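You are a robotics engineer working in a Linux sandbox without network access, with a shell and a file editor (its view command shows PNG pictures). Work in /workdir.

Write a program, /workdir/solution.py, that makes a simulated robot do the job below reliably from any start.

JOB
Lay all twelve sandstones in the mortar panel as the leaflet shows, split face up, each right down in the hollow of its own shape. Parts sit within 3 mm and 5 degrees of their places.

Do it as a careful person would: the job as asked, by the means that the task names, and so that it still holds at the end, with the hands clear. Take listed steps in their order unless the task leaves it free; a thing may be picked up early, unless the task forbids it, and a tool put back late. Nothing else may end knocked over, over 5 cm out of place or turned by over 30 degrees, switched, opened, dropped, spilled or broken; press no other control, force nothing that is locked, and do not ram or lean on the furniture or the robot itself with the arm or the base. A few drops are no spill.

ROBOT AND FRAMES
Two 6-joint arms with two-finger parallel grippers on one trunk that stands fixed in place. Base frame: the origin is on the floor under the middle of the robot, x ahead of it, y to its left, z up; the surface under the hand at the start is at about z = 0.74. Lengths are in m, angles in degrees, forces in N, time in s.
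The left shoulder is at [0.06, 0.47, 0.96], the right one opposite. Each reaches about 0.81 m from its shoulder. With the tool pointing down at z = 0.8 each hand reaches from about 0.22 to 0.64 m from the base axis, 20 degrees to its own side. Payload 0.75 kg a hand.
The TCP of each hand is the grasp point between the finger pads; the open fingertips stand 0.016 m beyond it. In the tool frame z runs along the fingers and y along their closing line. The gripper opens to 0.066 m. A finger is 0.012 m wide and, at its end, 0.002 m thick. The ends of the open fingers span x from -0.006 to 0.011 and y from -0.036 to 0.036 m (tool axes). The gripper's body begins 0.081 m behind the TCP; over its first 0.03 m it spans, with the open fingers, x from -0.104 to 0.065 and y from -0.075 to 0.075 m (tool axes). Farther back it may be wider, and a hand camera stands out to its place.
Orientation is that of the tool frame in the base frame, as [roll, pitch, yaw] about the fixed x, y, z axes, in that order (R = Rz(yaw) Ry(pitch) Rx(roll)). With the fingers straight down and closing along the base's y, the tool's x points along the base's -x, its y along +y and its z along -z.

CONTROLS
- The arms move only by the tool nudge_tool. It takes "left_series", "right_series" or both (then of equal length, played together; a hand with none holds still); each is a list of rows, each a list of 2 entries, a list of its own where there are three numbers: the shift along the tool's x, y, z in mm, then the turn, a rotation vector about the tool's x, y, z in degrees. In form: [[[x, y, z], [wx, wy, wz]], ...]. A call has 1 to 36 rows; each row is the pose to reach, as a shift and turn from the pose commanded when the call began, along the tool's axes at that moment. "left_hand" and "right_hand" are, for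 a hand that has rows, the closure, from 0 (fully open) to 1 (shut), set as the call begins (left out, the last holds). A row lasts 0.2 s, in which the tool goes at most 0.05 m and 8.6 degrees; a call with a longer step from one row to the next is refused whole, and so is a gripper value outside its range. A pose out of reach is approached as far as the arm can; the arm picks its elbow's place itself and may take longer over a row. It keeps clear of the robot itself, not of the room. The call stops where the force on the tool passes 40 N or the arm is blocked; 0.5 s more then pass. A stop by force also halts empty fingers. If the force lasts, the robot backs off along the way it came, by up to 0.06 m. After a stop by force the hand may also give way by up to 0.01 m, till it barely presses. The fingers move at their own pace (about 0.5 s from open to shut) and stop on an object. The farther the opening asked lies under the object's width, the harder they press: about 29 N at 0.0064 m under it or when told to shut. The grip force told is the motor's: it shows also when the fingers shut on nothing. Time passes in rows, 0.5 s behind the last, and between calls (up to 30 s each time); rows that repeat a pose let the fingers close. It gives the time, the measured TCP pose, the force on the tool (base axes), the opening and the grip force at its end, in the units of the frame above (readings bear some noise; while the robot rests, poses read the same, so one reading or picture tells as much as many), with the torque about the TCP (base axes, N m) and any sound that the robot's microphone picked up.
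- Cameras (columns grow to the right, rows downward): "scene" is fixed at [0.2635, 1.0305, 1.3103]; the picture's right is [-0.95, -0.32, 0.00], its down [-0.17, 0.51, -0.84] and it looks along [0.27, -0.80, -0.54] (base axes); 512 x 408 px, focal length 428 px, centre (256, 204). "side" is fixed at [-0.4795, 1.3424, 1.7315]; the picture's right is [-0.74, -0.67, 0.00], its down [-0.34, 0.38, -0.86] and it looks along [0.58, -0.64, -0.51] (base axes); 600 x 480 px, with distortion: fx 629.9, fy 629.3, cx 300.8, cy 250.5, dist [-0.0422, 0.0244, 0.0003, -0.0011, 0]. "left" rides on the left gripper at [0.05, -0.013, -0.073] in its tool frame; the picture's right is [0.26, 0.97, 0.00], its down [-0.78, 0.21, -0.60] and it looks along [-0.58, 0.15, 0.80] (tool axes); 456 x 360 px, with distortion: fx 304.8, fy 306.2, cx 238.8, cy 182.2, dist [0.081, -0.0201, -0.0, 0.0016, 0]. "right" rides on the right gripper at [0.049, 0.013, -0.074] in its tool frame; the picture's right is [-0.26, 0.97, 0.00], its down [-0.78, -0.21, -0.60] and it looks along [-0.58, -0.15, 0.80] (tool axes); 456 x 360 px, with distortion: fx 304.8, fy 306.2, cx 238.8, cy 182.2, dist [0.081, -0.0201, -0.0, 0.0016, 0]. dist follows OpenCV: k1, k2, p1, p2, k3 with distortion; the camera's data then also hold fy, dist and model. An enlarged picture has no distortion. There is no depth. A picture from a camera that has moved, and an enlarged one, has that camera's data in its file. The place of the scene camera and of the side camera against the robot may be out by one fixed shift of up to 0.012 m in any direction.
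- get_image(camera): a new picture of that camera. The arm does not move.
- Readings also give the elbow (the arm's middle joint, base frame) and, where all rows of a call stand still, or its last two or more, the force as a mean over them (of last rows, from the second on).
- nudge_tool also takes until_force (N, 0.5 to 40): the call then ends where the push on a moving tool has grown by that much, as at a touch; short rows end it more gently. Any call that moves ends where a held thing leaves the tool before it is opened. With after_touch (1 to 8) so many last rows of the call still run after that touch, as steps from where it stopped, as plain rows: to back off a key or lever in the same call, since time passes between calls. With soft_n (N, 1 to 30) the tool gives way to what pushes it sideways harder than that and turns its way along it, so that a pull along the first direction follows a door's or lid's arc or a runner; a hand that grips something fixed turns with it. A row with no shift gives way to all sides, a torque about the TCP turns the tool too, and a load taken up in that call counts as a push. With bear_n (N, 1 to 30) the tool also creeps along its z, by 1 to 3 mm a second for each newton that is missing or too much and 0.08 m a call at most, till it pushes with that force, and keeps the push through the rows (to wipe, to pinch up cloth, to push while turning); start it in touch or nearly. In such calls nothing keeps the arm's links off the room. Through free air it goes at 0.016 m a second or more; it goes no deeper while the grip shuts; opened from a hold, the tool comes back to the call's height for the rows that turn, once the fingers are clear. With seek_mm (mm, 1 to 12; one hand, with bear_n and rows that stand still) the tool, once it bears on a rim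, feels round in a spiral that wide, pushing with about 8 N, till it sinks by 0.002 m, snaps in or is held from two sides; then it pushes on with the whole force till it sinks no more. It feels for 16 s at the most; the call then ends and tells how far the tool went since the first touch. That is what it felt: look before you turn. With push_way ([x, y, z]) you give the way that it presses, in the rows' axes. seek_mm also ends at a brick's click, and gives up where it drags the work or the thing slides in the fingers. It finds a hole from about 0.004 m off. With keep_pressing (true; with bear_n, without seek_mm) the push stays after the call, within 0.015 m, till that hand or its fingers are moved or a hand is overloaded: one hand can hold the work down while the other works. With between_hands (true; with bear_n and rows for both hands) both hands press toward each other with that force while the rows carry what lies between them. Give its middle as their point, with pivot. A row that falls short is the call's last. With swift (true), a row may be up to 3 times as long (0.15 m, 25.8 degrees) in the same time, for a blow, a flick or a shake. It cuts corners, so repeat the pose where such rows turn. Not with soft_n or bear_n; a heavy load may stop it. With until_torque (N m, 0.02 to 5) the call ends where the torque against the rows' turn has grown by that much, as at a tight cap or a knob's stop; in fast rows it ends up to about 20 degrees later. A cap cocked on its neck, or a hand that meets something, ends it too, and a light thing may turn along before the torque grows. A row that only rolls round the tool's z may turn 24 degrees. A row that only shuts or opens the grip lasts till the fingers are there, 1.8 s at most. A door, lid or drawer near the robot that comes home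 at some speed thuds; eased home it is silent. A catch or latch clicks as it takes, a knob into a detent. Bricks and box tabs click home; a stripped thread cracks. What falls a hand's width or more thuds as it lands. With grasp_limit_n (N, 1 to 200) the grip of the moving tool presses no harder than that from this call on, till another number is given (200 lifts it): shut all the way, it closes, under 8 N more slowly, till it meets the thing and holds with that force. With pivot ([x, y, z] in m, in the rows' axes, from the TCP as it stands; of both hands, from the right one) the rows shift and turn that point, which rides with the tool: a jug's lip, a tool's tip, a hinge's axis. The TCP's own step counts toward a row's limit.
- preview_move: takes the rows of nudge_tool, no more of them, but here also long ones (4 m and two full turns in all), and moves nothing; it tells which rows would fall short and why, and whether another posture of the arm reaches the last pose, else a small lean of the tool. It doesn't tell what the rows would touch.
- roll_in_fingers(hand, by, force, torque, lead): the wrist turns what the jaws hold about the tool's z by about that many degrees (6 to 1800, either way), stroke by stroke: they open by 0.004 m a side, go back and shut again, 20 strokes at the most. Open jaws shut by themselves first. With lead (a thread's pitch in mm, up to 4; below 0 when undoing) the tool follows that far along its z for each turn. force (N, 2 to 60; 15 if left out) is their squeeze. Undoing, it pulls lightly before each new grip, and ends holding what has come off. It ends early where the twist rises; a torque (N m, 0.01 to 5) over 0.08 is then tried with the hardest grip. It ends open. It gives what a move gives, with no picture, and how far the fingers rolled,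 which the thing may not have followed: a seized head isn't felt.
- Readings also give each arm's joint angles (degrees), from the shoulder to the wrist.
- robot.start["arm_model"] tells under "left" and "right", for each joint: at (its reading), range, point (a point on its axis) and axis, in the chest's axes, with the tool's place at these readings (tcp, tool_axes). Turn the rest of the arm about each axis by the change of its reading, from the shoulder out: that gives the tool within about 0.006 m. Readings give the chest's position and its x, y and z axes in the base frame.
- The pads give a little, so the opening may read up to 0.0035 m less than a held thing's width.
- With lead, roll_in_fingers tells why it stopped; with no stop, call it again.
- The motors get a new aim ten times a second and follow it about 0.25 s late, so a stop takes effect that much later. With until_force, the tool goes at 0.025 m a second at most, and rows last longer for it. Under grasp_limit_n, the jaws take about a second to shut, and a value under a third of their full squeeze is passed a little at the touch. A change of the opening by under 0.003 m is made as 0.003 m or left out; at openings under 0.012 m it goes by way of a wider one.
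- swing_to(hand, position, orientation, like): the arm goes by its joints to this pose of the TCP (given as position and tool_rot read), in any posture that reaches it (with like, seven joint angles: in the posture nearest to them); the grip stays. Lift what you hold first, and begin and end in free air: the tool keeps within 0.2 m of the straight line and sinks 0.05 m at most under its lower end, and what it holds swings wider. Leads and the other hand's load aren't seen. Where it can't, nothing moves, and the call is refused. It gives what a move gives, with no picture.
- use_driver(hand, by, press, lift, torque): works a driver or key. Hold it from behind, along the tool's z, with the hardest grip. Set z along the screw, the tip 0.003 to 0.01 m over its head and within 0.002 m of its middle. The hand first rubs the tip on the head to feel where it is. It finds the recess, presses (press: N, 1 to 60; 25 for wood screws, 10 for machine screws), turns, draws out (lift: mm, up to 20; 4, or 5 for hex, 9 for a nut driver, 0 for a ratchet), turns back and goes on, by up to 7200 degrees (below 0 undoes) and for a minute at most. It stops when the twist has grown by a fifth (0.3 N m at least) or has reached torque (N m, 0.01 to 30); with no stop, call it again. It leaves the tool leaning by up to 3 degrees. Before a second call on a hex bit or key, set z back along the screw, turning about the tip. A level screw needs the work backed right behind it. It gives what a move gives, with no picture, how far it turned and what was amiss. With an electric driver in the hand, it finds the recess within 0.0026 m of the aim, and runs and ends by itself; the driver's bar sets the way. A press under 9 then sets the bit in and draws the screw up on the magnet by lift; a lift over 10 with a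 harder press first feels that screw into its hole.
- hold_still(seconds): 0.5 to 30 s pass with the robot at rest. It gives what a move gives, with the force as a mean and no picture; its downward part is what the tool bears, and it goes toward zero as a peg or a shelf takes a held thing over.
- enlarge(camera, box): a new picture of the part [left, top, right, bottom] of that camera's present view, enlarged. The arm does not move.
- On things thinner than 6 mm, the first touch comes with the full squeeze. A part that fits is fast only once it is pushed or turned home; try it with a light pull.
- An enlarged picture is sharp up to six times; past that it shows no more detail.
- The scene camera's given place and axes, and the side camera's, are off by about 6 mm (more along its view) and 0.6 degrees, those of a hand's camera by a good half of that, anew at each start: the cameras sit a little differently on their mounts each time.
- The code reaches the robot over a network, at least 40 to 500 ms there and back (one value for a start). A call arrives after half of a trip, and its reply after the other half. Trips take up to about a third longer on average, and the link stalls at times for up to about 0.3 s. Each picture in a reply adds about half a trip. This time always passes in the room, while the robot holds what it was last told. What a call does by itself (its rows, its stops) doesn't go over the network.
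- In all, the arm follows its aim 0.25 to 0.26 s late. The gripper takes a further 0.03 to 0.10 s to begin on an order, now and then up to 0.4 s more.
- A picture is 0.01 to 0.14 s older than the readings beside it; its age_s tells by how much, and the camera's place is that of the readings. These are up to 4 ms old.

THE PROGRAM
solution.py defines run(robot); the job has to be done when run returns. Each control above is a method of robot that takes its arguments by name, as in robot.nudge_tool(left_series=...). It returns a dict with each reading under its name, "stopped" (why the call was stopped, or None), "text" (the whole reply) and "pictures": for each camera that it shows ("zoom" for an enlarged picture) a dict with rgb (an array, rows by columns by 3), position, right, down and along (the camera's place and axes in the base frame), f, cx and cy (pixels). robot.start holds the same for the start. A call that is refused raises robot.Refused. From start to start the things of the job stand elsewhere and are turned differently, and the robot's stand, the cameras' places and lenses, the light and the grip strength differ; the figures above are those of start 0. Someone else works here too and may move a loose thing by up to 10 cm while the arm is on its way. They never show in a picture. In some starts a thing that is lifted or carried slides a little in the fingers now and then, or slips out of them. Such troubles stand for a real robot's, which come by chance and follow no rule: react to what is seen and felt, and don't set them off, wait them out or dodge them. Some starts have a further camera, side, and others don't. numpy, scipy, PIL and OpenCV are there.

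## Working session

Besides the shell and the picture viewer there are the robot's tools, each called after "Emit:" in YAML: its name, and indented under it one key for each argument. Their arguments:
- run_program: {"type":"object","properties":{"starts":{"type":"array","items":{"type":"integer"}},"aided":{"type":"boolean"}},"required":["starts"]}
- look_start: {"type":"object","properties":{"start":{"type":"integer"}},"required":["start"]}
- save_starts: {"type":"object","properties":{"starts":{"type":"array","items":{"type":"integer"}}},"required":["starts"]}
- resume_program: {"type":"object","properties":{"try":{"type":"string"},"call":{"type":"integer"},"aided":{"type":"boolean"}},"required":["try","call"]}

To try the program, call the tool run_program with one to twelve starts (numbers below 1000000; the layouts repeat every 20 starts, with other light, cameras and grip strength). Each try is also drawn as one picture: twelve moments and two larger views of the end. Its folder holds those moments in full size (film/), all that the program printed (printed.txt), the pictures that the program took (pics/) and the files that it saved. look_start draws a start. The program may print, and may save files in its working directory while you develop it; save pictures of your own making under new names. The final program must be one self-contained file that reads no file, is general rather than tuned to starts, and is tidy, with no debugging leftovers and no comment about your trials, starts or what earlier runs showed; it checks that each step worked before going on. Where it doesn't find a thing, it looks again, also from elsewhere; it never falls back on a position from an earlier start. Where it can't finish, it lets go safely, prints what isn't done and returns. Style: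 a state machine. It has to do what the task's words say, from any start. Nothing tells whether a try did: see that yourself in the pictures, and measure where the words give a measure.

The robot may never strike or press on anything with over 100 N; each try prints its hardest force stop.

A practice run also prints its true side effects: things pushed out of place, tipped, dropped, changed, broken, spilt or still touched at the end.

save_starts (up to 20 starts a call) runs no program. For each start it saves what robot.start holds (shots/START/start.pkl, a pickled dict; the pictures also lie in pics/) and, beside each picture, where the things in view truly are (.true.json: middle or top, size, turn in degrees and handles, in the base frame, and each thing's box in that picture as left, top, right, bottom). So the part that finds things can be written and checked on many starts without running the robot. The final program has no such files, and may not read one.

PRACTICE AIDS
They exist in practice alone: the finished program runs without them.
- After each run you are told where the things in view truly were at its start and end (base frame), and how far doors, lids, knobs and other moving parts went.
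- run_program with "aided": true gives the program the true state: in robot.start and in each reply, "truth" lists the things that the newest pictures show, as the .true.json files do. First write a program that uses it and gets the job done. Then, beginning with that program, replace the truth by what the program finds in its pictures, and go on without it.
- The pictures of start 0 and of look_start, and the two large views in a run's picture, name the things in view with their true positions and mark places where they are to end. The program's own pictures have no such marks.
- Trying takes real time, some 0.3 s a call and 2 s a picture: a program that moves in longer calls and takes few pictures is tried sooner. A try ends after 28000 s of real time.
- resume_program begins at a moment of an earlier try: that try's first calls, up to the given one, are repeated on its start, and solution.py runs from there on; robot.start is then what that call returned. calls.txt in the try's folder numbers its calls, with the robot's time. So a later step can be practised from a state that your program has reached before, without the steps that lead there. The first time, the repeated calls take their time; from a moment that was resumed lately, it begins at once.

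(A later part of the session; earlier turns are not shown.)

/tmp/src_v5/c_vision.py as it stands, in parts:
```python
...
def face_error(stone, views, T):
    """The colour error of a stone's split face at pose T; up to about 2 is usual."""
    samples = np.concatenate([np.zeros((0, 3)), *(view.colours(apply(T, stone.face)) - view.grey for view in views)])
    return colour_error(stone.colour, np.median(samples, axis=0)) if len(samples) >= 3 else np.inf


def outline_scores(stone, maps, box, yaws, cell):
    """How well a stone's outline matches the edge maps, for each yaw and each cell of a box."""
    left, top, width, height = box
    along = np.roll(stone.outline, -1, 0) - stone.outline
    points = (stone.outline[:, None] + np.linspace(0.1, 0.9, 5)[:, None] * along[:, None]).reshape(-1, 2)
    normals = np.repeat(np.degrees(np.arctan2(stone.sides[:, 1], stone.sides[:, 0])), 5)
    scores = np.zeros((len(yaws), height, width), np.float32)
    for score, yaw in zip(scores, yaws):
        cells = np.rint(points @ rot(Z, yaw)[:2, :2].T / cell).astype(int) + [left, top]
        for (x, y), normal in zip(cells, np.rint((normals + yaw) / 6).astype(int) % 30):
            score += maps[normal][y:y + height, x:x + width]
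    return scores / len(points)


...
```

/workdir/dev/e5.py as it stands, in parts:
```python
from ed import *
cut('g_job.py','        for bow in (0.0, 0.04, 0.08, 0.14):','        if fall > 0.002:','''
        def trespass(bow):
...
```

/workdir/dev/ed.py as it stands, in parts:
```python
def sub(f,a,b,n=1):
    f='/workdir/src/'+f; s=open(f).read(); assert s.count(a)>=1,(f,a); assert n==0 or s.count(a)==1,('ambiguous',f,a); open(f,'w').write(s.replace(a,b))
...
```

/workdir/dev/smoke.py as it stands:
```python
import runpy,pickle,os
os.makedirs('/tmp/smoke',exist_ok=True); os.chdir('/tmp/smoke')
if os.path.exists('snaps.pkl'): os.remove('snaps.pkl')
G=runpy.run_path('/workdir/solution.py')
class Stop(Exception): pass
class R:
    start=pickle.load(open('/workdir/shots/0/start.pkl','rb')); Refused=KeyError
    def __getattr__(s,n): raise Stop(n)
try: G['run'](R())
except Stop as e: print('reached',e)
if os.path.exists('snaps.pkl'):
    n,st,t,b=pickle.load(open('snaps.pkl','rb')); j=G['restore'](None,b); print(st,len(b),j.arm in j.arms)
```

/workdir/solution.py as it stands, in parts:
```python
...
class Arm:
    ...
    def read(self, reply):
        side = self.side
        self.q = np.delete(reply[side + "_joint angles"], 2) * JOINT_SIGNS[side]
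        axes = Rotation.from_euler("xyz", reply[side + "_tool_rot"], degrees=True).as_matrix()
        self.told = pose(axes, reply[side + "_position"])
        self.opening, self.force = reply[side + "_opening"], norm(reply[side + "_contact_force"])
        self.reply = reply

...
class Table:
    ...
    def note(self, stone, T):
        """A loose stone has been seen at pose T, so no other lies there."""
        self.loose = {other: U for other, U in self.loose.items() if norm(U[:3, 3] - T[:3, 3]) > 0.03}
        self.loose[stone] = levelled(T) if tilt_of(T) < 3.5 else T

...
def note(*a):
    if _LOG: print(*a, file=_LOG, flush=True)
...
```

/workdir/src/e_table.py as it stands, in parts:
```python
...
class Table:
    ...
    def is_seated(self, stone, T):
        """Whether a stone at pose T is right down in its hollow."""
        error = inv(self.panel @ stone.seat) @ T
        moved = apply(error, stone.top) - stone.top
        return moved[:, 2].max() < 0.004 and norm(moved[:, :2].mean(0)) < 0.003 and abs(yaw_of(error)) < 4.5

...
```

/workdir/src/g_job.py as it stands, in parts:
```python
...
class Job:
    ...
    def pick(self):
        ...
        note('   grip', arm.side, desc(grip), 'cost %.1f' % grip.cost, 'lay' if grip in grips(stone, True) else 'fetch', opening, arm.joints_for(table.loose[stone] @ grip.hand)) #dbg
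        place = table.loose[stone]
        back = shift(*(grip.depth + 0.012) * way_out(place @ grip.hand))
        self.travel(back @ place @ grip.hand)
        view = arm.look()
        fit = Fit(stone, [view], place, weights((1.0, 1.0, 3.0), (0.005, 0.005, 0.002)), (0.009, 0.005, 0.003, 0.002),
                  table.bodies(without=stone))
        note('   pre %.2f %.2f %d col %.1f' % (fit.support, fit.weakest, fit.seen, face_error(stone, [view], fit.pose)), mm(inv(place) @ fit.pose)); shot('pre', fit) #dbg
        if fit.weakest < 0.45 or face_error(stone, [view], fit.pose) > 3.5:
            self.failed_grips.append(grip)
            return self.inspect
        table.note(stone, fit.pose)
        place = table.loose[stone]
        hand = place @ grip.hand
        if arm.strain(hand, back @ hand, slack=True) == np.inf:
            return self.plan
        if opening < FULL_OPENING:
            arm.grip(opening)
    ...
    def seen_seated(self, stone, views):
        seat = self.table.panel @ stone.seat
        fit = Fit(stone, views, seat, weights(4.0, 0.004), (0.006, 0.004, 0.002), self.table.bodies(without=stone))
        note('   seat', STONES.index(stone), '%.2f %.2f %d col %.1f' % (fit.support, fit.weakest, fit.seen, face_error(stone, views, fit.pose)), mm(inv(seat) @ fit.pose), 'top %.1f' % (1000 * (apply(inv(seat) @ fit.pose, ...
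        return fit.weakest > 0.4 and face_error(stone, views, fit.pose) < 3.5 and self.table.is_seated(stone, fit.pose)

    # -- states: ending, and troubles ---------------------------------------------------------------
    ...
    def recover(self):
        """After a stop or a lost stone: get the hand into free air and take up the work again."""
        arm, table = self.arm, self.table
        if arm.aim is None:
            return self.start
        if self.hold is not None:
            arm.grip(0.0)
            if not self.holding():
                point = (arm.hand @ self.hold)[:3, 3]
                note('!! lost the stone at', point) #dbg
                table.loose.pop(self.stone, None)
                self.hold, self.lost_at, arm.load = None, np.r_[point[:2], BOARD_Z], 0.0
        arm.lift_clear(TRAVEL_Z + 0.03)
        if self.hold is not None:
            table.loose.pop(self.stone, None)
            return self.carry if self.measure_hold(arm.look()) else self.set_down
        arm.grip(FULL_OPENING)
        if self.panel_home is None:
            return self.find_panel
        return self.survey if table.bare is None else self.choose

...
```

```bash
cd /workdir; cat dev/judge.py; python dev/judge.py < /tmp/j025.txt; grep -n "def is_seated" -A10 src/e_table.py; head -c 900 /tmp/j025.txt
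```

```text
import sys; sys.path.insert(0,'/workdir/dev')
from lib import *
# lines "name: px py pyaw | x y z yaw; ..." (mm) -> error against the nearest seat
ALL=[]
def judge(line):
    name,line=line.split(':'); p,rest=line.split('|'); p=nums(p); P=flat(p[0]/1e3,p[1]/1e3,RIB_Z,p[2]); N=np.array([nums(it) for it in rest.split(';')])
    mids=np.array([s.seat[:2,3]+(s.outline.min(0)+s.outline.max(0))/2 for s in STONES]); out=[]
    for n in N:
        q=apply(inv(P),n[:3]/1e3); k=int(np.argmin(norm(q[:2]-mids,axis=1)))
        out.append((k,*((q[:2]-mids[k])*1000),(q[2]+HOLLOW_DEPTH-(STONES[k].height-SPLIT_RISE)/2)*1000,wrap(n[3]-p[2])))
    o=np.array(sorted(out)); ALL.append(o); d=norm(o[:,1:3],axis=1)
    print(name,'order ok' if [x[0] for x in out]==[8,9,10,11,4,5,6,7,0,1,2,3] else 'ORDER %s'%[x[0] for x in out],'max xy %.1f (stone %d) z %.1f yaw %.0f'%(d.max(),d.argmax(),abs(o[:,3]).max(),abs(o[:,4]).max()),d.round(1))
for l in sys.stdin:
    if '|' in l: judge(l)
print('mean by stone\n',np.mean(ALL,0).T[1:3].round(1),'\nstd',np.std(ALL,0).T[1:3].round(1))
88 order ok max xy 2.3 (stone 3) z 0.5 yaw 1 [0.6 1.3 0.8 2.3 1.2 1.4 1.6 0.8 1.4 1.8 0.9 0.3]
54 order ok max xy 2.2 (stone 10) z 0.5 yaw 1 [1.5 1.  1.1 0.  0.6 1.6 0.7 1.7 1.8 0.8 2.2 1.6]
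55 order ok max xy 1.9 (stone 5) z 0.5 yaw 0 [1.2 1.2 0.5 0.3 0.2 1.9 1.  0.6 1.8 0.9 0.8 0.9]
67 order ok max xy 2.0 (stone 11) z 0.5 yaw 0 [0.5 1.1 1.3 1.9 1.4 0.4 0.4 0.7 1.1 1.6 1.3 2. ]
40 order ok max xy 2.0 (stone 2) z 0.5 yaw 1 [1.7 0.7 2.  1.5 1.2 1.5 1.4 1.4 0.3 1.9 1.  1.5]
41 order ok max xy 2.8 (stone 7) z 0.5 yaw 0 [1.4 1.3 1.6 1.3 0.8 2.6 0.8 2.8 0.6 1.3 1.3 2. ]
42 order ok max xy 2.1 (stone 2) z 0.5 yaw 1 [1.5 0.  2.1 0.  1.4 1.6 1.6 0.5 1.8 0.6 1.9 1.7]
43 order ok max xy 1.8 (stone 8) z 0.5 yaw 1 [1.5 0.7 0.4 1.4 0.1 1.  0.5 1.  1.8 1.5 0.6 1.2]
45 order ok max xy 2.7 (stone 11) z 0.5 yaw 1 [1.2 1.1 1.6 0.8 1.6 1.3 1.9 2.2 1.6 0.9 1.2 2.7]
36 order ok max xy 2.8 (stone 11) z 0.5 yaw 1 [1.9 2.5 1.6 2.1 1.  1.9 2.7 1.8 1.7 1.4 1.6 2.8]
37 order ok max xy 1.7 (stone 4) z 0.5 yaw 1 [1.1 1.4 1.3 1.  1.7 0.7 1.6 0.5 1.1 0.6 1.2 0.6]
53 order ok max xy 1.9 (stone 8) z 0.5 yaw 1 [0.8 1.4 1.8 1.1 0.6 1.6 1.3 0.4 1.9 0.9 0.8 1.8]
mean by stone
 [[-0.4 -0.1 -0.2 -0.4  0.3 -1.3 -0.2 -0.1 -0.3  0.4 -0.5  0.2]
 [-0.4  0.   0.1  0.1 -0.2 -0.1  0.6  0.5 -0.5 -0.   0.3  0.4]] 
std [[1.  1.  1.1 0.9 0.8 0.5 0.8 0.8 1.  0.9 0.9 1. ]
 [0.7 0.8 1.  0.9 0.7 0.8 1.1 1.1 0.9 0.8 0.7 1.3]]
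85:    def is_seated(self, stone, T):
86-        """Whether a stone at pose T is right down in its hollow."""
87-        error = inv(self.panel @ stone.seat) @ T
88-        moved = apply(error, stone.top) - stone.top
89-        return moved[:, 2].max() < 0.004 and norm(moved[:, :2].mean(0)) < 0.003 and abs(yaw_of(error)) < 4.5
90-
91-    def draw_maps(self, views):
92-        """Tell by their hues where the bare wood, the green boards and the white leaflet are."""
93-        maps = [view.from_above(WORK_CORNER, WORK_SIZE, TABLE_Z, WORK_CELL) for view in views]
94-        hues = np.array([-np.diff(image - view.grey) for (image, _), view in zip(maps, views)])
95-        known = np.array([known for _, known in maps])
88: 475 80 -177 | 579 141 765 -177; 503 137 765 -177; 428 132 766 -176; 350 128 765 -176; 599 83 765 -178; 516 78 766 -176; 430 74 765 -177; 358 70 765 -177; 596 27 766 -177; 518 24 765 -177; 433 19 765 -177; 353 13 766 -177
54: 480 143 -90 | 427 252 765 -90; 426 173 765 -91; 426 100 766 -91; 424 21 765 -91; 485 268 765 -89; 485 184 766 -90; 484 96 765 -90; 483 27 765 -90; 539 259 766 -90; 539 183 765 -91; 539 96 765 -91; 539 16 766 -91
55: 484 151 -93 | 434 263 765 -93; 432 183 765 -93; 428 109 766 -93; 424 31 765 -93; 495 275 765 -93; 491 192 766 -93; 487 104 765 -93; 483 34 765 -93; 550 266 766 -93; 545 190 765 -93; 541 102 765 -93; 536 21 766 -93
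67: 485 150 -88 | 427 255 765 -88; 429 176 765 -88; 433 102 766 -88; 436 24 765 -88; 484 274 765 -88; 488 190 766 -88; 491 104 765 -88; 494 34 765 -88; 540 269 766 -88; 543 192 765 -88; 545 105 765 -88; 550 24 766 -88
40: 483 192 -31 | 362 2
```

```bash
cd /workdir; cp -r src /tmp/src_v6; cat dev/ed.py; cat dev/mk.sh; cd dev; python - <<'E'
from ed import *
sub('c_vision.py','''def outline_scores(stone, maps, box, yaws, cell):''','''def is_convincing(fit, views):
    """Whether a stone is where it was fitted; the clearer its edges, the more shade may alter its colour."""
    return fit.weakest > 0.42 and face_error(fit.body, views, fit.pose) < 8.0 * fit.weakest


def outline_scores(stone, maps, box, yaws, cell):''')
sub('g_job.py','''        if fit.weakest < 0.45 or face_error(stone, [view], fit.pose) > 3.5:
''','''        if not is_convincing(fit, [view]):
''')
sub('g_job.py','''        return fit.weakest > 0.4 and face_error(stone, views, fit.pose) < 3.5 and self.table.is_seated(stone, fit.pose)
''','''        return is_convincing(fit, views) and self.table.is_seated(stone, fit.pose)
''')
E
cd ..; diff -r src /tmp/src_v6; sed -n 58,258p src/c_vision.py
```

```text
def sub(f,a,b,n=1):
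    f='/workdir/src/'+f; s=open(f).read(); assert s.count(a)>=1,(f,a); assert n==0 or s.count(a)==1,('ambiguous',f,a); open(f,'w').write(s.replace(a,b))
def cut(f,a,b,new=''):
    """replace from the start of a up to the start of b"""
    f='/workdir/src/'+f; s=open(f).read(); i=s.index(a); j=s.index(b,i+1) if b else len(s); open(f,'w').write(s[:i]+new+s[j:])
#!/bin/bash
# mk.sh [probe.py]: practice build with logging;  mk.sh final: clean build
cd /workdir
if [ "$1" == final ]; then cat src/*.py | grep -v '#dbg$' | sed 's/ as trouble:/:/' > solution.py
else (cat src/*.py; cat dev/dbg.py; [ -n "$1" ] && cat $1) > solution.py; fi
python -c "import solution"
diff -r src/c_vision.py /tmp/src_v6/c_vision.py
288,292d287
< def is_convincing(fit, views):
<     """Whether a stone is where it was fitted; the clearer its edges, the more shade may alter its colour."""
<     return fit.weakest > 0.42 and face_error(fit.body, views, fit.pose) < 8.0 * fit.weakest
< 
< 
diff -r src/g_job.py /tmp/src_v6/g_job.py
375c375
<         if not is_convincing(fit, [view]):
---
>         if fit.weakest < 0.45 or face_error(stone, [view], fit.pose) > 3.5:
529c529
<         return is_convincing(fit, views) and self.table.is_seated(stone, fit.pose)
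---
>         return fit.weakest > 0.4 and face_error(stone, views, fit.pose) < 3.5 and self.table.is_seated(stone, fit.pose)
        image = cv2.warpPerspective(self.log, fine, (2 * shape[0], 2 * shape[1]), flags=flags,
                                    borderMode=cv2.BORDER_REPLICATE)
        known = cv2.warpPerspective(self.clear, H, shape, flags=flags) > 0
        columns, rows = np.meshgrid(np.arange(shape[0]), np.arange(shape[1]))
        ahead = H[2, 0] * columns + H[2, 1] * rows + H[2, 2] > 0.01
        return cv2.resize(image, shape, interpolation=cv2.INTER_AREA), known & ahead


EDGE_CONTRAST = np.array([0.10, 0.06, 0.022, 0.022, 0.022, 0.2])  # per kind: what counts as a clear edge
EDGE_SPREAD = np.array([0.2, 0.4, 0.6, 0.4, 0.3, 0.3]) / 1000     # per kind: how true it runs
ROUGHNESS = 0.0012                                                # of a split face's height


def colour_change(d):
    """Size of a change of log colour; changes of hue count more than those of brightness."""
    grey = d.mean(-1, keepdims=True)
    return np.sqrt(grey[..., 0] ** 2 + 4.0 * ((d - grey) ** 2).sum(-1))


class EdgeSearch:
    """The edges in a picture that lie near a body's drawn edges.

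    A choosy search takes only edges that have the body's own colour on their inner side, which
    keeps a stone apart from the ribs behind it.
    """

    def __init__(self, body, T, view, reach, hidden_by, choosy):
        edges = body.edges
        points = apply(T, edges.points)
        facing = np.einsum("nfk,nk->nf", edges.faces @ T[:3, :3].T, unit(view.eye - points))
        pixels = view.project(points)
        seen = (facing.max(1) > 0.12) & view.shows(pixels)
        seen &= (edges.kind != FRAME_EDGE) | (facing[:, 0] < 0)
        for other, other_pose in hidden_by:
            seen &= ~other.hides(other_pose, view.eye, points, 0.002)
        along = view.project(points + 0.001 * edges.along @ T[:3, :3].T) - pixels
        scale = view.f / norm(points - view.eye, axis=1)
        seen &= norm(along, axis=1) > 0.0002 * scale
        self.view, self.count = view, int(seen.sum())
        self.points, self.kind = edges.points[seen], edges.kind[seen]
        self.lengthwise = abs(edges.along[seen, 0]) > 0.7
        self.pixels, self.scale = pixels[seen], scale[seen]
        along = along[seen]
        self.normal = unit(np.c_[-along[:, 1], along[:, 0]])
        self.weight = np.minimum(norm(along, axis=1) / (0.0009 * self.scale), 1.0)
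        rough = ((view.project(points[seen] + ROUGHNESS * T[:3, 2]) - self.pixels) * self.normal).sum(1)
        self.floor = np.hypot(np.hypot(0.35, EDGE_SPREAD[self.kind] * self.scale), rough * (self.kind == TOP_EDGE))
        self.own = None
        if self.count and choosy:
            second = (facing[seen, 1] > facing[seen, 0]) | (self.kind == TOP_EDGE)
            inward = -np.where(second[:, None], edges.faces[seen, 0], edges.faces[seen, 1]) @ T[:3, :3].T
            inside = np.array([view.project(points[seen] + (reach + by) * inward) for by in (0.001, 0.002, 0.003)])
            self.own = view.sample(view.log, inside).mean(0)
            self.normal *= np.where(((inside[0] - self.pixels) * self.normal).sum(1) < 0, -1, 1)[:, None]
        if self.count:
            self.find(along, reach)

    def find(self, along, reach):
        """Keep the three clearest changes of colour across each point of the drawing."""
        half = int(np.clip(reach * np.median(self.scale), 3, 40) * 2) + 8
        steps = np.arange(-half, half + 1) * 0.5
        across = self.pixels[:, None] + steps[None, :, None] * self.normal[:, None]
        profile = np.mean([self.view.sample(self.view.log, across + mm * along[:, None])
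                           for mm in (-1.6, -0.8, 0.0, 0.8, 1.6)], axis=0)
        sharp = 5.0 * gaussian_filter1d(profile, 1.8, axis=1, order=1, mode="nearest")
        soft = 5.0 * gaussian_filter1d(profile, 7.0, axis=1, order=1, mode="nearest")
        strength = np.minimum(colour_change(sharp - soft), colour_change(sharp))
        ribs = self.kind == RIB_EDGE
        strength[ribs] = np.maximum(sharp[ribs, :, 2], 0.0)
        left, mid, right = strength[:, :-2], strength[:, 1:-1], strength[:, 2:]
        peaks = np.where((mid >= left) & (mid > right), mid, 0.0)
        peaks[:, :4] = peaks[:, -4:] = 0.0
        own = np.ones_like(peaks) if self.own is None else self.own_colour(profile)[:, 1:-1]
        best = np.argsort(-peaks * own, axis=1)[:, :3]
        a, b, c, height, own = (np.take_along_axis(v, best, 1) for v in (left, mid, right, peaks, own))
        self.offsets = steps[best + 1] + 0.25 * np.clip((c - a) / np.maximum(2 * b - a - c, 1e-6), -1, 1)
        contrast = np.maximum(EDGE_CONTRAST[self.kind], 2.5 * self.view.grain)
        contrast = np.maximum(contrast[:, None], 0.3 * (height * own)[:, :1])
        self.clarity = own / (1.0 + (contrast / np.maximum(height, 1e-6)) ** 4)

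    def own_colour(self, profile):
        """For each step across a stone's edge: how much the colour just inside it is the stone's own."""
        inner = np.minimum(np.arange(profile.shape[1]) + 7, profile.shape[1] - 1)
        change = gaussian_filter1d(profile, 2.0, axis=1, mode="nearest")[:, inner] - self.own[:, None]
        shade = change.mean(-1)
        hue = norm(0.08 * shade[..., None] - np.diff(change), axis=-1)
        error = np.where((self.kind == TOP_EDGE)[:, None], np.hypot(hue / 0.07, shade / 0.55), hue / 0.1)
        return 1.0 / (1.0 + error ** 4)

    def pull(self, T, blur):
        """Normal equations that draw the body toward the edges, and each point's support."""
        M = inv(self.view.camera) @ T
        c = apply(M, self.points)
        depth = np.maximum(c[:, 2:], 0.01)
        pixels = self.view.centre + self.view.f * c[:, :2] / depth
        miss = self.offsets - ((pixels - self.pixels) * self.normal).sum(1)[:, None]
        spread = np.hypot(self.floor, blur * self.scale)
        likely = self.clarity * np.exp(-0.5 * (miss / (1.5 * spread[:, None])) ** 2)
        share = self.weight[:, None] * likely / (likely.sum(1, keepdims=True) + 0.15)
        push = np.c_[self.normal, -(self.normal * c[:, :2] / depth).sum(1)] * self.view.f / depth
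        push = push @ M[:3, :3]
        J = np.c_[np.cross(self.points, push), push] / (2.0 * spread[:, None])
        return (J.T * share.sum(1)) @ J, J.T @ ((share * miss).sum(1) / (2.0 * spread)), likely.max(1)


class Fit:
    """A body's pose as fitted to the edges in some views, starting from and held near a guess.

    slack: information on how well the views agree; each may then see the body a little aside.
    support: the share of the drawn edges in view that the pictures confirm;
    seen: how many points of the drawing were in view; info: how sure the pictures are of the pose.
    """

    def __init__(self, body, views, guess, hold, reaches, hidden_by=(), held=False, slack=weights(0.01, 0.00001)):
        self.body, self.pose = body, guess
        choosy = held or any(other is PANEL and over_panel(T, guess[:3, 3]) for other, T in hidden_by)
        self.support, self.seen, self.info = 0.0, 0, np.zeros((6, 6))
        self.aside = {view: np.zeros(6) for view in views}
        for stage, reach in enumerate(reaches):
            searches = [EdgeSearch(body, self.pose_in(view), view, reach, hidden_by, choosy) for view in views]
            self.searches = [s for s in searches if s.count]
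            self.seen = sum(s.count for s in self.searches)
            if self.seen < 8:
                self.support = 0.0
                return
            last = stage == len(reaches) - 1
            for blur in reach * np.array([0.25, 0.15, 0.0, 0.0] if last else [0.45, 0.35, 0.25, 0.15]):
                self.improve(guess, hold, slack, blur)

    def pose_in(self, view):
        return self.pose @ twist_pose(self.aside[view])

    def improve(self, guess, hold, slack, blur):
        """One step of Gauss and Newton, with each view's share of it eliminated."""
        pulls = [s.pull(self.pose_in(s.view), blur) for s in self.searches]
        self.info, force, parts = np.zeros((6, 6)), -hold @ pose_twist(inv(guess) @ self.pose), []
        for search, (info, pull, _) in zip(self.searches, pulls):
            give = inv(info + slack)
            parts.append((search.view, give @ (pull - slack @ self.aside[search.view]), give @ info))
            self.info += info - info @ parts[-1][2]
            force += pull - info @ parts[-1][1]
        step = np.linalg.solve(self.info + hold, force)
        self.pose = self.pose @ twist_pose(step)
        for view, own, shared in parts:
            self.aside[view] += own - shared @ step
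        self.supports = np.concatenate([p[2] for p in pulls])
        self.weight = np.concatenate([s.weight for s in self.searches])
        self.support = float(np.average(self.supports, weights=self.weight))

    @property
    def score(self):
        """The support, marked down where little of the body is in view."""
        return self.support * self.seen / (self.seen + 5.0)

    @property
    def weakest(self):
        """The support of the lengthwise edges or that of the others, whichever is less."""
        if self.seen < 8:
            return 0.0
        lengthwise = np.concatenate([search.lengthwise for search in self.searches])
        return min((np.average(self.supports[part], weights=self.weight[part]) for part in (lengthwise, ~lengthwise)
                    if self.weight[part].sum() >= 6), default=self.support)


def strongest(score, count, apart):
    """Rows and columns of the highest peaks of a map."""
    peaks = (score >= cv2.dilate(score, np.ones((apart, apart), np.uint8))) & (score > 0)
    rows, columns = np.nonzero(peaks)
    order = np.argsort(-score[rows, columns])[:count]
    return list(zip(rows[order], columns[order]))


def search_panel(view, hidden_by=(), near=None):
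    """Look for the pattern of the ribs anywhere on the table, or round a pose; the best Fit."""
    cell, radius = 0.003, 0.21
    middle, half = ((0.5, 0.1), np.array([0.5, 0.7])) if near is None else (near[:2, 3], np.full(2, 0.33))
    image, known = view.from_above(middle - half, 2 * half, RIB_Z, cell)
    blue = image[..., 2]
    ridges = np.minimum(cv2.morphologyEx(blue, cv2.MORPH_TOPHAT, np.ones((5, 5), np.uint8)), 0.4)
    ridges = cv2.GaussianBlur(ridges * known, (0, 0), 1.0)
    n = int(radius / cell)
    found = []
    for yaw in np.arange(0.0, 360.0, 4.0) if near is None else yaw_of(near) + np.arange(-12.0, 13.0, 3.0):
        ribs, field = np.zeros((2, 2 * n + 1, 2 * n + 1), np.float32)

        def corners(outline):
            return np.int32(np.rint(outline @ rot(Z, yaw)[:2, :2].T / cell) + n)

        cv2.polylines(ribs, [corners(inset(s.hollow, -HALF_RIB)) for s in STONES], True, 1.0, 2)
        cv2.fillConvexPoly(field, corners(PANEL_OUTLINE), 1.0)
        score = cv2.matchTemplate(ridges, ribs / ribs.sum() - field / field.sum(), cv2.TM_CCORR)
        for row, column in strongest(score, 2, 9):
            x, y = middle - half + (np.array([column, row]) + n) * cell
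            found.append((score[row, column], flat(x, y, RIB_Z, yaw)))
    found.sort(key=lambda item: -item[0])
    fits = [Fit(PANEL, [view], T, weights(6.0, 0.03), (0.02, 0.014, 0.009, 0.005, 0.003),
                [(body, T @ place) for body, place in hidden_by]) for _, T in found[:6]]
    return max(fits, key=lambda fit: fit.support * min(fit.seen, 200), default=None)


def edge_maps(image, known):
```

```bash
cd /workdir; dev/mk.sh && python dev/smoke.py 2>&1 | tail -5; dev/mk.sh final; wc -l solution.py; awk 'length>120' solution.py; grep -n -i -E "dbg|note\(|shot|snapshot|open\(|pickle|truth|start [0-9]|trial|earlier" solution.py | grep -v "table.note\|def note"; python -m pyflakes solution.py 2>&1 | head; python - <<'E'
import ast,re,collections
s=open('/workdir/solution.py').read(); t=ast.parse(s)
names=[]
for n in ast.walk(t):
    if isinstance(n,(ast.FunctionDef,ast.ClassDef)): names.append(n.name)
for n in t.body:
    if isinstance(n,ast.Assign):
        for tt in n.targets:
            for x in ast.walk(tt):
                if isinstance(x,ast.Name): names.append(x.id)
for n in ast.walk(t):
    if isinstance(n,ast.Attribute) and isinstance(n.ctx,ast.Store): names.append(n.attr)
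for n in sorted(set(names)):
    if len(re.findall(r'\b'+n+r'\b',s))<2: print('unused',n)
for m in ('collections','copy','functools','itertools','least_squares','gaussian_filter1d'): print(m,len(re.findall(r'\b'+m+r'\b',s)))
E
grep -n "" runs/025_start41/calls.txt | grep -i -E "left the|slip|stop" | head; head -5 runs/025_start41/calls.txt | cut -c1-250
```

```text
reached swing_to
start 1813 True
2033 solution.py
1402:def plan_push(arm, table, stone, earlier):
1420:            cost += count / 10 + sum(4.0 for T in earlier if norm(T[:2, 3] - course[0][:2, 3]) < 0.012)
python3.13: No module named pyflakes
collections 3
copy 8
functools 3
itertools 8
least_squares 2
gaussian_filter1d 4
1 1.8 s swing_to
2 3.4 s swing_to
3 7.0 s nudge_tool
4 7.1 s enlarge
5 11.3 s nudge_tool
```

```bash
cd /workdir; cat src/d_arm.py src/e_table.py | grep -v '#dbg$'
```

```text
# ---------------------------------------------------------------------------------------------
# The arms
# ---------------------------------------------------------------------------------------------

SAG = np.array([0.0, 0.136, 0.135, 0.6, 0.5, 0.0])         # degrees that a joint yields per N m
FRICTION = np.array([0.25, 0.8, 0.52, 0.1, 0.1, 0.35])     # degrees by which it trails its aim
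FAST, CARRY, SLOW, CREEP = 0.035, 0.018, 0.005, 0.002      # tool travel per row
LEAST_ROOM = np.array([3.0, 0.7, 8.0, 3.0, 3.0, 3.0])     # degrees to a joint's limit in any plan
AMPLE_ROOM = np.array([10.0, 8.0, 22.0, 50.0, 20.0, 15.0])
HIGHEST_AIM = np.array([174.9, 69.9, 177.9, 174.9, 125.9, 174.9])
FULL_VIEW = (0, 0, 456, 360)


class Interrupted(Exception):
    """A move ended before its last row."""


class Arm:
    """One arm with its gripper and camera.

    The joints read a constant offset from where they are, and come to rest short of their aim
    by sag and friction.  Poses given to and by this class are true ones; it aims past the goal.
    """

    def __init__(self, robot, side):
        self.robot, self.side = robot, side
        self.offsets, self.mount_error, self.tips = np.zeros(6), np.eye(4), shift(*FINGERTIPS)
        self.trim = {-1: np.zeros(6), 1: np.zeros(6)}
        self.load, self.aim, self.grey = 0.0, None, None
        self.home = hand_pose((0.33, SHOULDER[side][1], 0.98))
        self.read(robot.start)
        self.mount = inv(self.told) @ View(robot.start["pictures"][side]).told

    def read(self, reply):
        side = self.side
        self.q = np.delete(reply[side + "_joint angles"], 2) * JOINT_SIGNS[side]
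        axes = Rotation.from_euler("xyz", reply[side + "_tool_rot"], degrees=True).as_matrix()
        self.told = pose(axes, reply[side + "_position"])
        self.opening, self.force = reply[side + "_opening"], norm(reply[side + "_contact_force"])
        self.reply = reply

    @property
    def hand(self):
        side, q = self.side, self.q
        return forward(side, q + self.offsets) @ inv(forward(side, q)) @ self.told @ self.tips

    def hand_at(self, q):
        return forward(self.side, q + self.offsets) @ self.tips

    def joints_for(self, T):
        """Joint readings at which the hand has this pose; None if there are none."""
        q = inverse(self.side, T @ inv(self.tips))
        return None if q is None else q - self.offsets

    def strain(self, *poses, slack=False):
        """0 if the arm takes these poses with ease, more near its limits, infinite beyond."""
        worst = 0.0
        for T in poses:
            q = self.joints_for(T)
            if not within_limits(q, 0.0 if slack else LEAST_ROOM):
                return np.inf
            room = np.minimum(q - JOINT_LOW, JOINT_HIGH - q)
            worst = max(worst, 3.0 * (np.maximum(1.0 - room / AMPLE_ROOM, 0.0) ** 2).sum())
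        return worst

    def swing(self, T):
        """Go to a pose in free air; this also tells where the motors' aim is."""
        q = self.joints_for(T)
        aim = q - SAG * gravity_torque(self.side, q, self.load)
        target = forward(self.side, aim)
        angles = Rotation.from_matrix(target[:3, :3]).as_euler("xyz", degrees=True)
        like = np.insert(aim * JOINT_SIGNS[self.side], 2, 0.0)
        self.read(self.robot.swing_to(hand=self.side, position=target[:3, 3].tolist(),
                                      orientation=angles.tolist(), like=like.tolist()))
        self.aim = aim

    def send(self, aims, **options):
        """Play these aims for the joints, one a row."""
        poses = [forward(self.side, q) for q in (self.aim, *aims)]
        rows = []
        for a, b in zip(poses, poses[1:]):
            step = pose_twist(inv(a) @ b)
            parts = int(max(norm(step[:3]) / 0.145, norm(step[3:]) / 0.048)) + 1
            rows += [a @ twist_pose(step * (k + 1) / parts) for k in range(parts)]
        for first in range(0, len(rows), 36):
            origin = rows[first - 1] if first else poses[0]
            steps = [pose_twist(inv(origin) @ T) for T in rows[first:first + 36]]
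            series = [[(1000 * s[3:]).tolist(), np.degrees(s[:3]).tolist()] for s in steps]
            self.read(self.robot.nudge_tool(**{self.side + "_series": series}, **options))
            short = [key for key in self.reply if "out of reach" in key]
            if self.reply["stopped"] or short:
                self.aim = self.q.copy()
                raise Interrupted(self.reply["stopped"] or short[0])
        self.aim = aims[-1]

    def follow(self, path, least=0.1):
        """Lead the joints along a path; returns the way that each of them turned last."""
        at, aim, aims, heading = self.q.copy(), self.aim.copy(), [], np.zeros(6)
        for q in path:
            moving = abs(q - at) > least
            heading[moving], at[moving] = np.sign(q - at)[moving], q[moving]
            trim = np.where(heading > 0, self.trim[1], self.trim[-1])
            lag = SAG * gravity_torque(self.side, q, self.load) - heading * FRICTION + trim
            aim = np.where(moving, np.minimum(q - lag, HIGHEST_AIM), aim)
            aims.append(aim)
        self.send(aims + aims[-1:])
        return heading

    def way_to(self, T, shares, bow=0.0):
        goal = self.joints_for(T)
        if not within_limits(goal, -1.5):
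            raise Interrupted("out of reach")
        return joint_path(self.side, self.q, goal, shares, bow)

    def go(self, T, pace=FAST, bow=0.0, learn=False):
        """Move to a pose, easing in and out; with learn, note by how much each joint missed."""
        rough = [forward(self.side, q) for q in self.way_to(T, np.linspace(0.0, 1.0, 21), bow)]
        steps = np.array([pose_twist(inv(a) @ b) for a, b in zip(rough, rough[1:])])
        length = np.maximum(norm(steps[:, 3:], axis=1), 0.2 * norm(steps[:, :3], axis=1)).sum()
        s = np.linspace(0.0, 1.0, int(1.3 * length / pace) + 4)[1:]
        path = self.way_to(T, s - 0.7 * np.sin(2 * np.pi * s) / (2 * np.pi), bow)
        heading = self.follow(path)
        if learn:
            for way, trim in self.trim.items():
                trim += np.where(heading == way, np.clip(0.5 * (self.q - path[-1]), -0.2, 0.2), 0.0)
                np.clip(trim, -0.8, 0.8, out=trim)

    def is_at(self, T, tolerance):
        """Whether the hand is within tolerance of a pose; it may be twice as far off in height."""
        hand = self.hand
        return (norm((hand[:3, 3] - T[:3, 3]) * [1.0, 1.0, 0.45]) < tolerance
                and np.degrees(norm(pose_twist(inv(hand) @ T)[:3])) < 750.0 * tolerance)

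    def settle(self, T, tolerance=0.0011, tries=5):
        """Move to a pose in free air and correct until the hand is there."""
        for _ in range(tries):
            if self.is_at(T, tolerance):
                break
            self.go(T, SLOW, learn=True)

    def lift_clear(self, height):
        """After a stop: raise the hand by its shoulder joint, and find the motors' aim again."""
        rise = max(height - self.hand[2, 3], 0.0)
        if self.strain(raised(self.hand, rise), slack=True) < np.inf:
            self.go(raised(self.hand, rise), CARRY)
        else:
            self.follow([self.q - [0.0, 100.0 * rise * share, 0.0, 0.0, 0.0, 0.0] for share in (0.25, 0.5, 0.75, 1.0)])
        self.swing(self.hand_at(np.clip(self.q, JOINT_LOW, JOINT_HIGH)))

    def grip(self, opening, rows=4):
        closure = float(np.clip(1.0 - opening / FULL_OPENING, 0.0, 1.0))
        self.send([self.aim] * rows, **{self.side + "_hand": closure})

    def camera_at(self, q, told):
        """True pose of the camera, from the joint readings and the pose that was told for it."""
        return forward(self.side, q + self.offsets) @ self.mount_error @ inv(forward(self.side, q)) @ told

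    def look(self):
        view = View(self.robot.enlarge(camera=self.side, box=list(FULL_VIEW))["pictures"]["zoom"])
        view.arm, view.q, view.opening = self, self.q, self.opening
        self.place_view(view)
        return view

    def place_view(self, view, margin=0.0015):
        """Give a view the true poses of its camera and the hand, and blank out the fingers."""
        view.camera, view.grey = self.camera_at(view.q, view.told), self.grey
        view.hand = view.camera @ inv(self.mount) @ inv(self.mount_error) @ self.tips
        view.clear[:] = 1
        for part in both_fingers(FINGER, view.opening):
            hull = cv2.convexHull(np.int32(np.clip(view.project(apply(view.hand, part)), -9999, 9999)))
            cv2.fillConvexPoly(view.clear, hull, 0)
            cv2.polylines(view.clear, [hull], True, 0, int(2 * margin * view.f / 0.09) + 1)

    def find_fingers(self, views):
        """Locate the fingertips in some of this camera's views; whether that worked."""
        in_hand = [copy.copy(view) for view in views]
        for view in in_hand:
            view.camera, view.clear = self.mount_error @ self.mount, np.ones_like(view.clear)
        fit = Fit(OpenFingers(), in_hand, shift(*FINGERTIPS), weights(0.2, 0.006), (0.008, 0.005, 0.003, 0.0015))
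        self.tips = shift(*fit.pose[:3, 3])
        return fit.support > 0.4

    def find_grey(self, sightings):
        """Take the colour of the mortar ribs as this camera's neutral grey."""
        ribs = np.concatenate([at_height(inset(stone.hollow, -HALF_RIB), 0.0) for stone in STONES])
        self.grey = np.median(np.concatenate([view.colours(apply(fit.pose, ribs)) for view, fit in sightings]), 0)

    def pose_to_see(self, point, yaw, pitch, distance):
        """A tool pose from which the camera sees the point clear of the open fingers."""
        T = hand_pose((0.0, 0.0, 0.0), yaw, pitch)
        sight = self.mount[:3, 3] - FINGERTIPS + distance * unit(self.mount[:3, :3] @ [0.0, -0.1, 1.0])
        T[:3, 3] = point - T[:3, :3] @ sight
        return T


OFFSET_SPREAD = np.array([0.8, 0.8, 0.8, 2.0, 2.0, 3.5])
MOUNT_SPREAD = np.array([0.005, 0.005, 0.005, 0.004, 0.004, 0.004])


def calibrate(arms, sightings, panel):
    """Fit the joint offsets, the camera mounts and the panel's place to views of the panel.

    sightings: pairs of a view and the panel's Fit in it.  Returns the panel's pose and those
    sightings that agree with the result.
    """
    floor = inv(weights(0.1, 0.0006))
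    seen = [(view, inv(view.camera) @ fit.pose,
             np.linalg.cholesky(inv(inv(fit.info + weights(10.0, 0.1)) + floor)).T) for view, fit in sightings]

    def adopt(x):
        for arm, values in zip(arms, x[3:].reshape(-1, 12)):
            arm.offsets, arm.mount_error = values[:6] * OFFSET_SPREAD, twist_pose(values[6:] * MOUNT_SPREAD)
        return panel @ flat(0.02 * x[0], 0.02 * x[1], 0.0, 2.0 * x[2])

    def errors(x):
        to_panel = inv(adopt(x))
        return np.reshape([scale @ pose_twist(to_panel @ view.arm.camera_at(view.q, view.told) @ relative)
                           for view, relative, scale in seen], (-1, 6))

    x, sightings = np.zeros(3 + 12 * len(arms)), list(sightings)
    while seen:
        x = least_squares(lambda x: np.r_[errors(x).ravel(), x], x, loss="soft_l1", f_scale=2.0, max_nfev=30).x
        misfit = norm(errors(x), axis=1) / np.sqrt(6)
        if misfit.max() < 2.0:
            break
        del seen[misfit.argmax()], sightings[misfit.argmax()]
    return adopt(x), sightings


def calibration_poses(arm, panel, count):
    """Poses high over the panel that differ as much as possible in every joint."""
    random = np.random.default_rng(0)
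    poses, joints = [], []
    for _ in range(4000):
        T = arm.pose_to_see(panel[:3, 3] + [*random.uniform(-0.05, 0.05, 2), 0.0], random.uniform(-180, 180),
                            random.uniform(-30, 25), random.uniform(0.22, 0.48))
        q = arm.joints_for(T)
        if 0.865 < T[2, 3] < 1.04 and 0.28 < T[0, 3] < 0.58 and within_limits(q, 6.0) and q[2] < 125 and q[4] > 25:
            poses.append(T)
            joints.append(q / [15.0, 20.0, 25.0, 25.0, 25.0, 60.0])
    if not poses:
        return []
    joints = np.array(joints)
    chosen = [int(norm(joints - joints.mean(0), axis=1).argmin())]
    while len(chosen) < min(count, len(poses)):
        chosen.append(int(norm(joints[:, None] - joints[chosen], axis=2).min(1).argmax()))
    return [poses[k] for k in chosen[:1] + sorted(chosen[1:], key=lambda k: joints[k, 5])]


# ---------------------------------------------------------------------------------------------
# What is on the table
# ---------------------------------------------------------------------------------------------

BOARD_Z = TABLE_Z + BOARD_HEIGHT
TRAVEL_Z, CARRY_Z = 0.83, 0.808    # lowest point of the hand on its way, empty and with a stone
WORK_CORNER, WORK_SIZE, WORK_CELL = np.array([0.2, -0.45]), np.array([0.6, 1.25]), 0.005
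MAP_SHAPE = tuple(np.rint(WORK_SIZE[::-1] / WORK_CELL).astype(int))
BOARD_HUE = (-0.25, 0.06)          # log of red over green and of green over blue


def on_map(cells, points):
    """What a map of the work area holds under each of the points."""
    indices = np.rint((points[:, :2] - WORK_CORNER) / WORK_CELL).astype(int)
    columns, rows = np.clip(indices, 0, np.array(MAP_SHAPE[::-1]) - 1).T
    return cells[rows, columns]


def well_inside(area):
    """The cells of an area of the map that are 15 mm from its edge or more."""
    return WORK_CELL * cv2.distanceTransform(np.pad(np.uint8(area), 1), cv2.DIST_L2, 5)[1:-1, 1:-1] > 0.015


def distance_map(body, T):
    """How far each cell of the map is from a body, seen from above."""
    x, y = np.meshgrid(*(corner + WORK_CELL * np.arange(cells) for corner, cells in zip(WORK_CORNER, MAP_SHAPE[::-1])))
    middle = np.full_like(x, apply(T, body.corners)[:, 2].mean())
    return body.distance(T, np.stack([x, y, middle], -1).reshape(-1, 3)).reshape(MAP_SHAPE)


class Table:
    """Where the panel, the stones and the leaflet were last seen, and maps of what lies under them."""

    def __init__(self):
        self.panel, self.loose, self.laid = None, {}, []
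        self.leaflet = 0.7, 0.0, np.inf    # x of its foot, y of its middle and half its width
        self.bare = None                   # where the table top bears nothing but the panel and stones
        self.ground = np.full(MAP_SHAPE, BOARD_Z)

    def stones(self, without=None):
        """Stones with their poses."""
        stones = [*self.loose.items(), *((stone, self.panel @ stone.seat) for stone in self.laid)]
        return [(stone, T) for stone, T in stones if stone is not without]

    def bodies(self, without=None):
        return [] if self.panel is None else [(PANEL, self.panel), *self.stones(without)]

    def room_to_surroundings(self, points):
        """Distance from the robot's stand and from the leaflet, which leans behind the panel."""
        x, y, z = points.T
        foot, middle, half = self.leaflet
        return min(np.maximum(x - 0.2, z - 0.845).min(),
                   np.maximum(foot + 0.5 * (z - TABLE_Z) - x, abs(y - middle) - half).min())

    def room(self, points, without=None):
        """How far the nearest of the points is from anything that they should not touch."""
        middle, spread = points.mean(0), norm(np.ptp(points, axis=0))
        gaps = [body.distance(T, points).min() - 0.001 * (body is not PANEL) for body, T in self.bodies(without)
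                if body is PANEL or norm(T[:3, 3] - middle) < spread + 0.07]
        seen_low = max(TABLE_Z - self.loose[without][2, 3], 0.0) if without in self.loose else 0.0
        height = (points[:, 2] + seen_low - on_map(self.ground, points)).min()
        return min(height, self.room_to_surroundings(points), *gaps)

    def fits_hand(self, T, opening, without=None):
        """Whether the hand, opened so far, touches nothing at this pose."""
        return (self.room(apply(T, np.concatenate(both_fingers(FINGER, opening))), without) > 0.001
                and self.room(apply(T, HAND_BODY), without) > 0.008)

    def lying(self, T):
        """The pose of a stone that has come to lie flat at this place."""
        return levelled(T, on_map(self.ground, T[None, :3, 3])[0])

    def could_lie_at(self, point):
        """Whether the middle of a loose stone's underside could be at this point."""
        x, y, z = abs(apply(inv(self.panel), point) - [0.0, 0.0, -PANEL_HEIGHT])
        in_frame = z < PANEL_HEIGHT - 0.006 and -0.025 < max([x, y] - PANEL_OUTLINE[2]) < 0.01
        in_stone = any(norm(apply(self.panel, stone.seat[:3, 3]) - point) < 0.022 for stone in self.laid)
        return self.room_to_surroundings(point[None]) > -0.02 and not in_frame and not in_stone

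    def note(self, stone, T):
        """A loose stone has been seen at pose T, so no other lies there."""
        self.loose = {other: U for other, U in self.loose.items() if norm(U[:3, 3] - T[:3, 3]) > 0.03}
        self.loose[stone] = levelled(T) if tilt_of(T) < 3.5 else T

    def is_seated(self, stone, T):
        """Whether a stone at pose T is right down in its hollow."""
        error = inv(self.panel @ stone.seat) @ T
        moved = apply(error, stone.top) - stone.top
        return moved[:, 2].max() < 0.004 and norm(moved[:, :2].mean(0)) < 0.003 and abs(yaw_of(error)) < 4.5

    def draw_maps(self, views):
        """Tell by their hues where the bare wood, the green boards and the white leaflet are."""
        maps = [view.from_above(WORK_CORNER, WORK_SIZE, TABLE_Z, WORK_CELL) for view in views]
        hues = np.array([-np.diff(image - view.grey) for (image, _), view in zip(maps, views)])
        known = np.array([known for _, known in maps])

        def coloured(hue, tolerance, share):
            votes = (known & (norm(hues - hue, axis=-1) < tolerance)).sum(0)
            return cv2.medianBlur(np.uint8(votes > share * known.sum(0)), 3)

        wood = coloured(np.median(hues[known], axis=0), 0.15, 0.6)
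        self.bare = cv2.morphologyEx(wood, cv2.MORPH_CLOSE, np.ones((5, 5), np.uint8)) > 0
        self.ground[:] = TABLE_Z
        for patch in cv2.findContours(coloured(BOARD_HUE, 0.15, 0.3), cv2.RETR_EXTERNAL, cv2.CHAIN_APPROX_SIMPLE)[0]:
            cv2.fillConvexPoly(self.ground, np.int32(np.rint(cv2.boxPoints(cv2.minAreaRect(patch)))), BOARD_Z)
        white = np.argwhere(coloured((0.0, 0.0), 0.1, 0.5))[:, ::-1] * WORK_CELL + WORK_CORNER
        x, y = white[(white[:, 0] > 0.68) & (abs(white[:, 1] - self.panel[1, 3]) < 0.32)].T
        self.leaflet = 0.7, self.panel[1, 3], 0.3
        if len(x) > 200:
            foot = np.percentile(x, 2)
            right, left = np.percentile(y[x < foot + 0.04], (1, 99))
            self.leaflet = foot - 0.008, (right + left) / 2, max(0.425 - (left - right) / 2, 0.215)

    def complete_maps(self):
        """There is bare table under and behind the panel and the stones, unless a board lies there."""
        for body, T in self.bodies():
            self.bare |= distance_map(body, T) < 0.03
        self.bare &= self.ground == TABLE_Z

    def free_spots(self, stone):
        """Places (x, y, z, yaw) where this stone could lie, well clear of the next to be laid.

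        The boards count only if it is known where all the other stones are.
        """
        free = well_inside(self.bare)
        if len(self.stones(without=stone)) == len(STONES) - 1:
            free |= well_inside(self.ground > TABLE_Z)
        first = next(other for other in STONES if other not in self.laid)
        for body, T in self.bodies(without=stone):
            free &= distance_map(body, T) > (0.14 if body is first else 0.028)
        points = at_height(lattice(WORK_CORNER, WORK_CORNER + WORK_SIZE, 0.025), 0.0)
        footprint = np.r_[stone.face, stone.rim(6)]
        return [(*point[:2], height, yaw) for yaw in range(0, 360, 30)
                for point, height in zip(points, on_map(self.ground, points))
                if on_map(free, point[None])[0] and on_map(free, point + footprint @ rot(Z, yaw).T).all()]


def viewpoint(arm, table, point, distance, unlike, stale):
    """A pose from which an arm's camera sees a point well.

    It looks from another side than the pose unlike, and keeps away from the stale poses.
    """
    options = []
    for yaw in range(-180, 180, 20):
        for pitch in (-48, -38, -28, -18, -8, 2, 12, 22):
            for far in (1.0, 1.25, 1.5):
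                T = arm.pose_to_see(point, yaw, pitch, far * distance)
                cost = arm.strain(T) + min(((pitch + 12) / 18) ** 2, 1.2 if pitch < 0 else 9.0) + 5.0 * (far - 1.0)
                if cost < np.inf and T[2, 3] > TRAVEL_Z:
                    cost += abs(arm.joints_for(T) - arm.q).max() / 150
                    cost += sum(1.0 for U in stale if norm(U - T) < 0.6)
                    if unlike is not None:
                        cost += 5.0 * max(0.0, unlike[:2, 0] @ T[:2, 0])
                    options.append((cost, T))
    options.sort(key=lambda option: option[0])
    return next((T for _, T in options if table.room(apply(T, HAND_BODY)) > 0.03), None)
```

```bash
cd /workdir/dev; python - <<'E'
from ed import *
sub('g_job.py','''                point = (arm.hand @ self.hold)[:3, 3]
                note('!! lost''','''                print(f"The {self.stone.name} has slipped out of the fingers; looking for it.")
                point = (arm.hand @ self.hold)[:3, 3]
                note('!! lost''')
E
cd ..; dev/mk.sh final; awk 'length>120' solution.py; grep -n "print(" solution.py; md5sum solution.py
```

```text
1528:        print("Not laid: " + ", ".join(missing) if missing else "All twelve stones are laid.")
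2000:                print(f"The {self.stone.name} has slipped out of the fingers; looking for it.")
7c15d55135557718f6ad7c5c3ca1f767  solution.py
```

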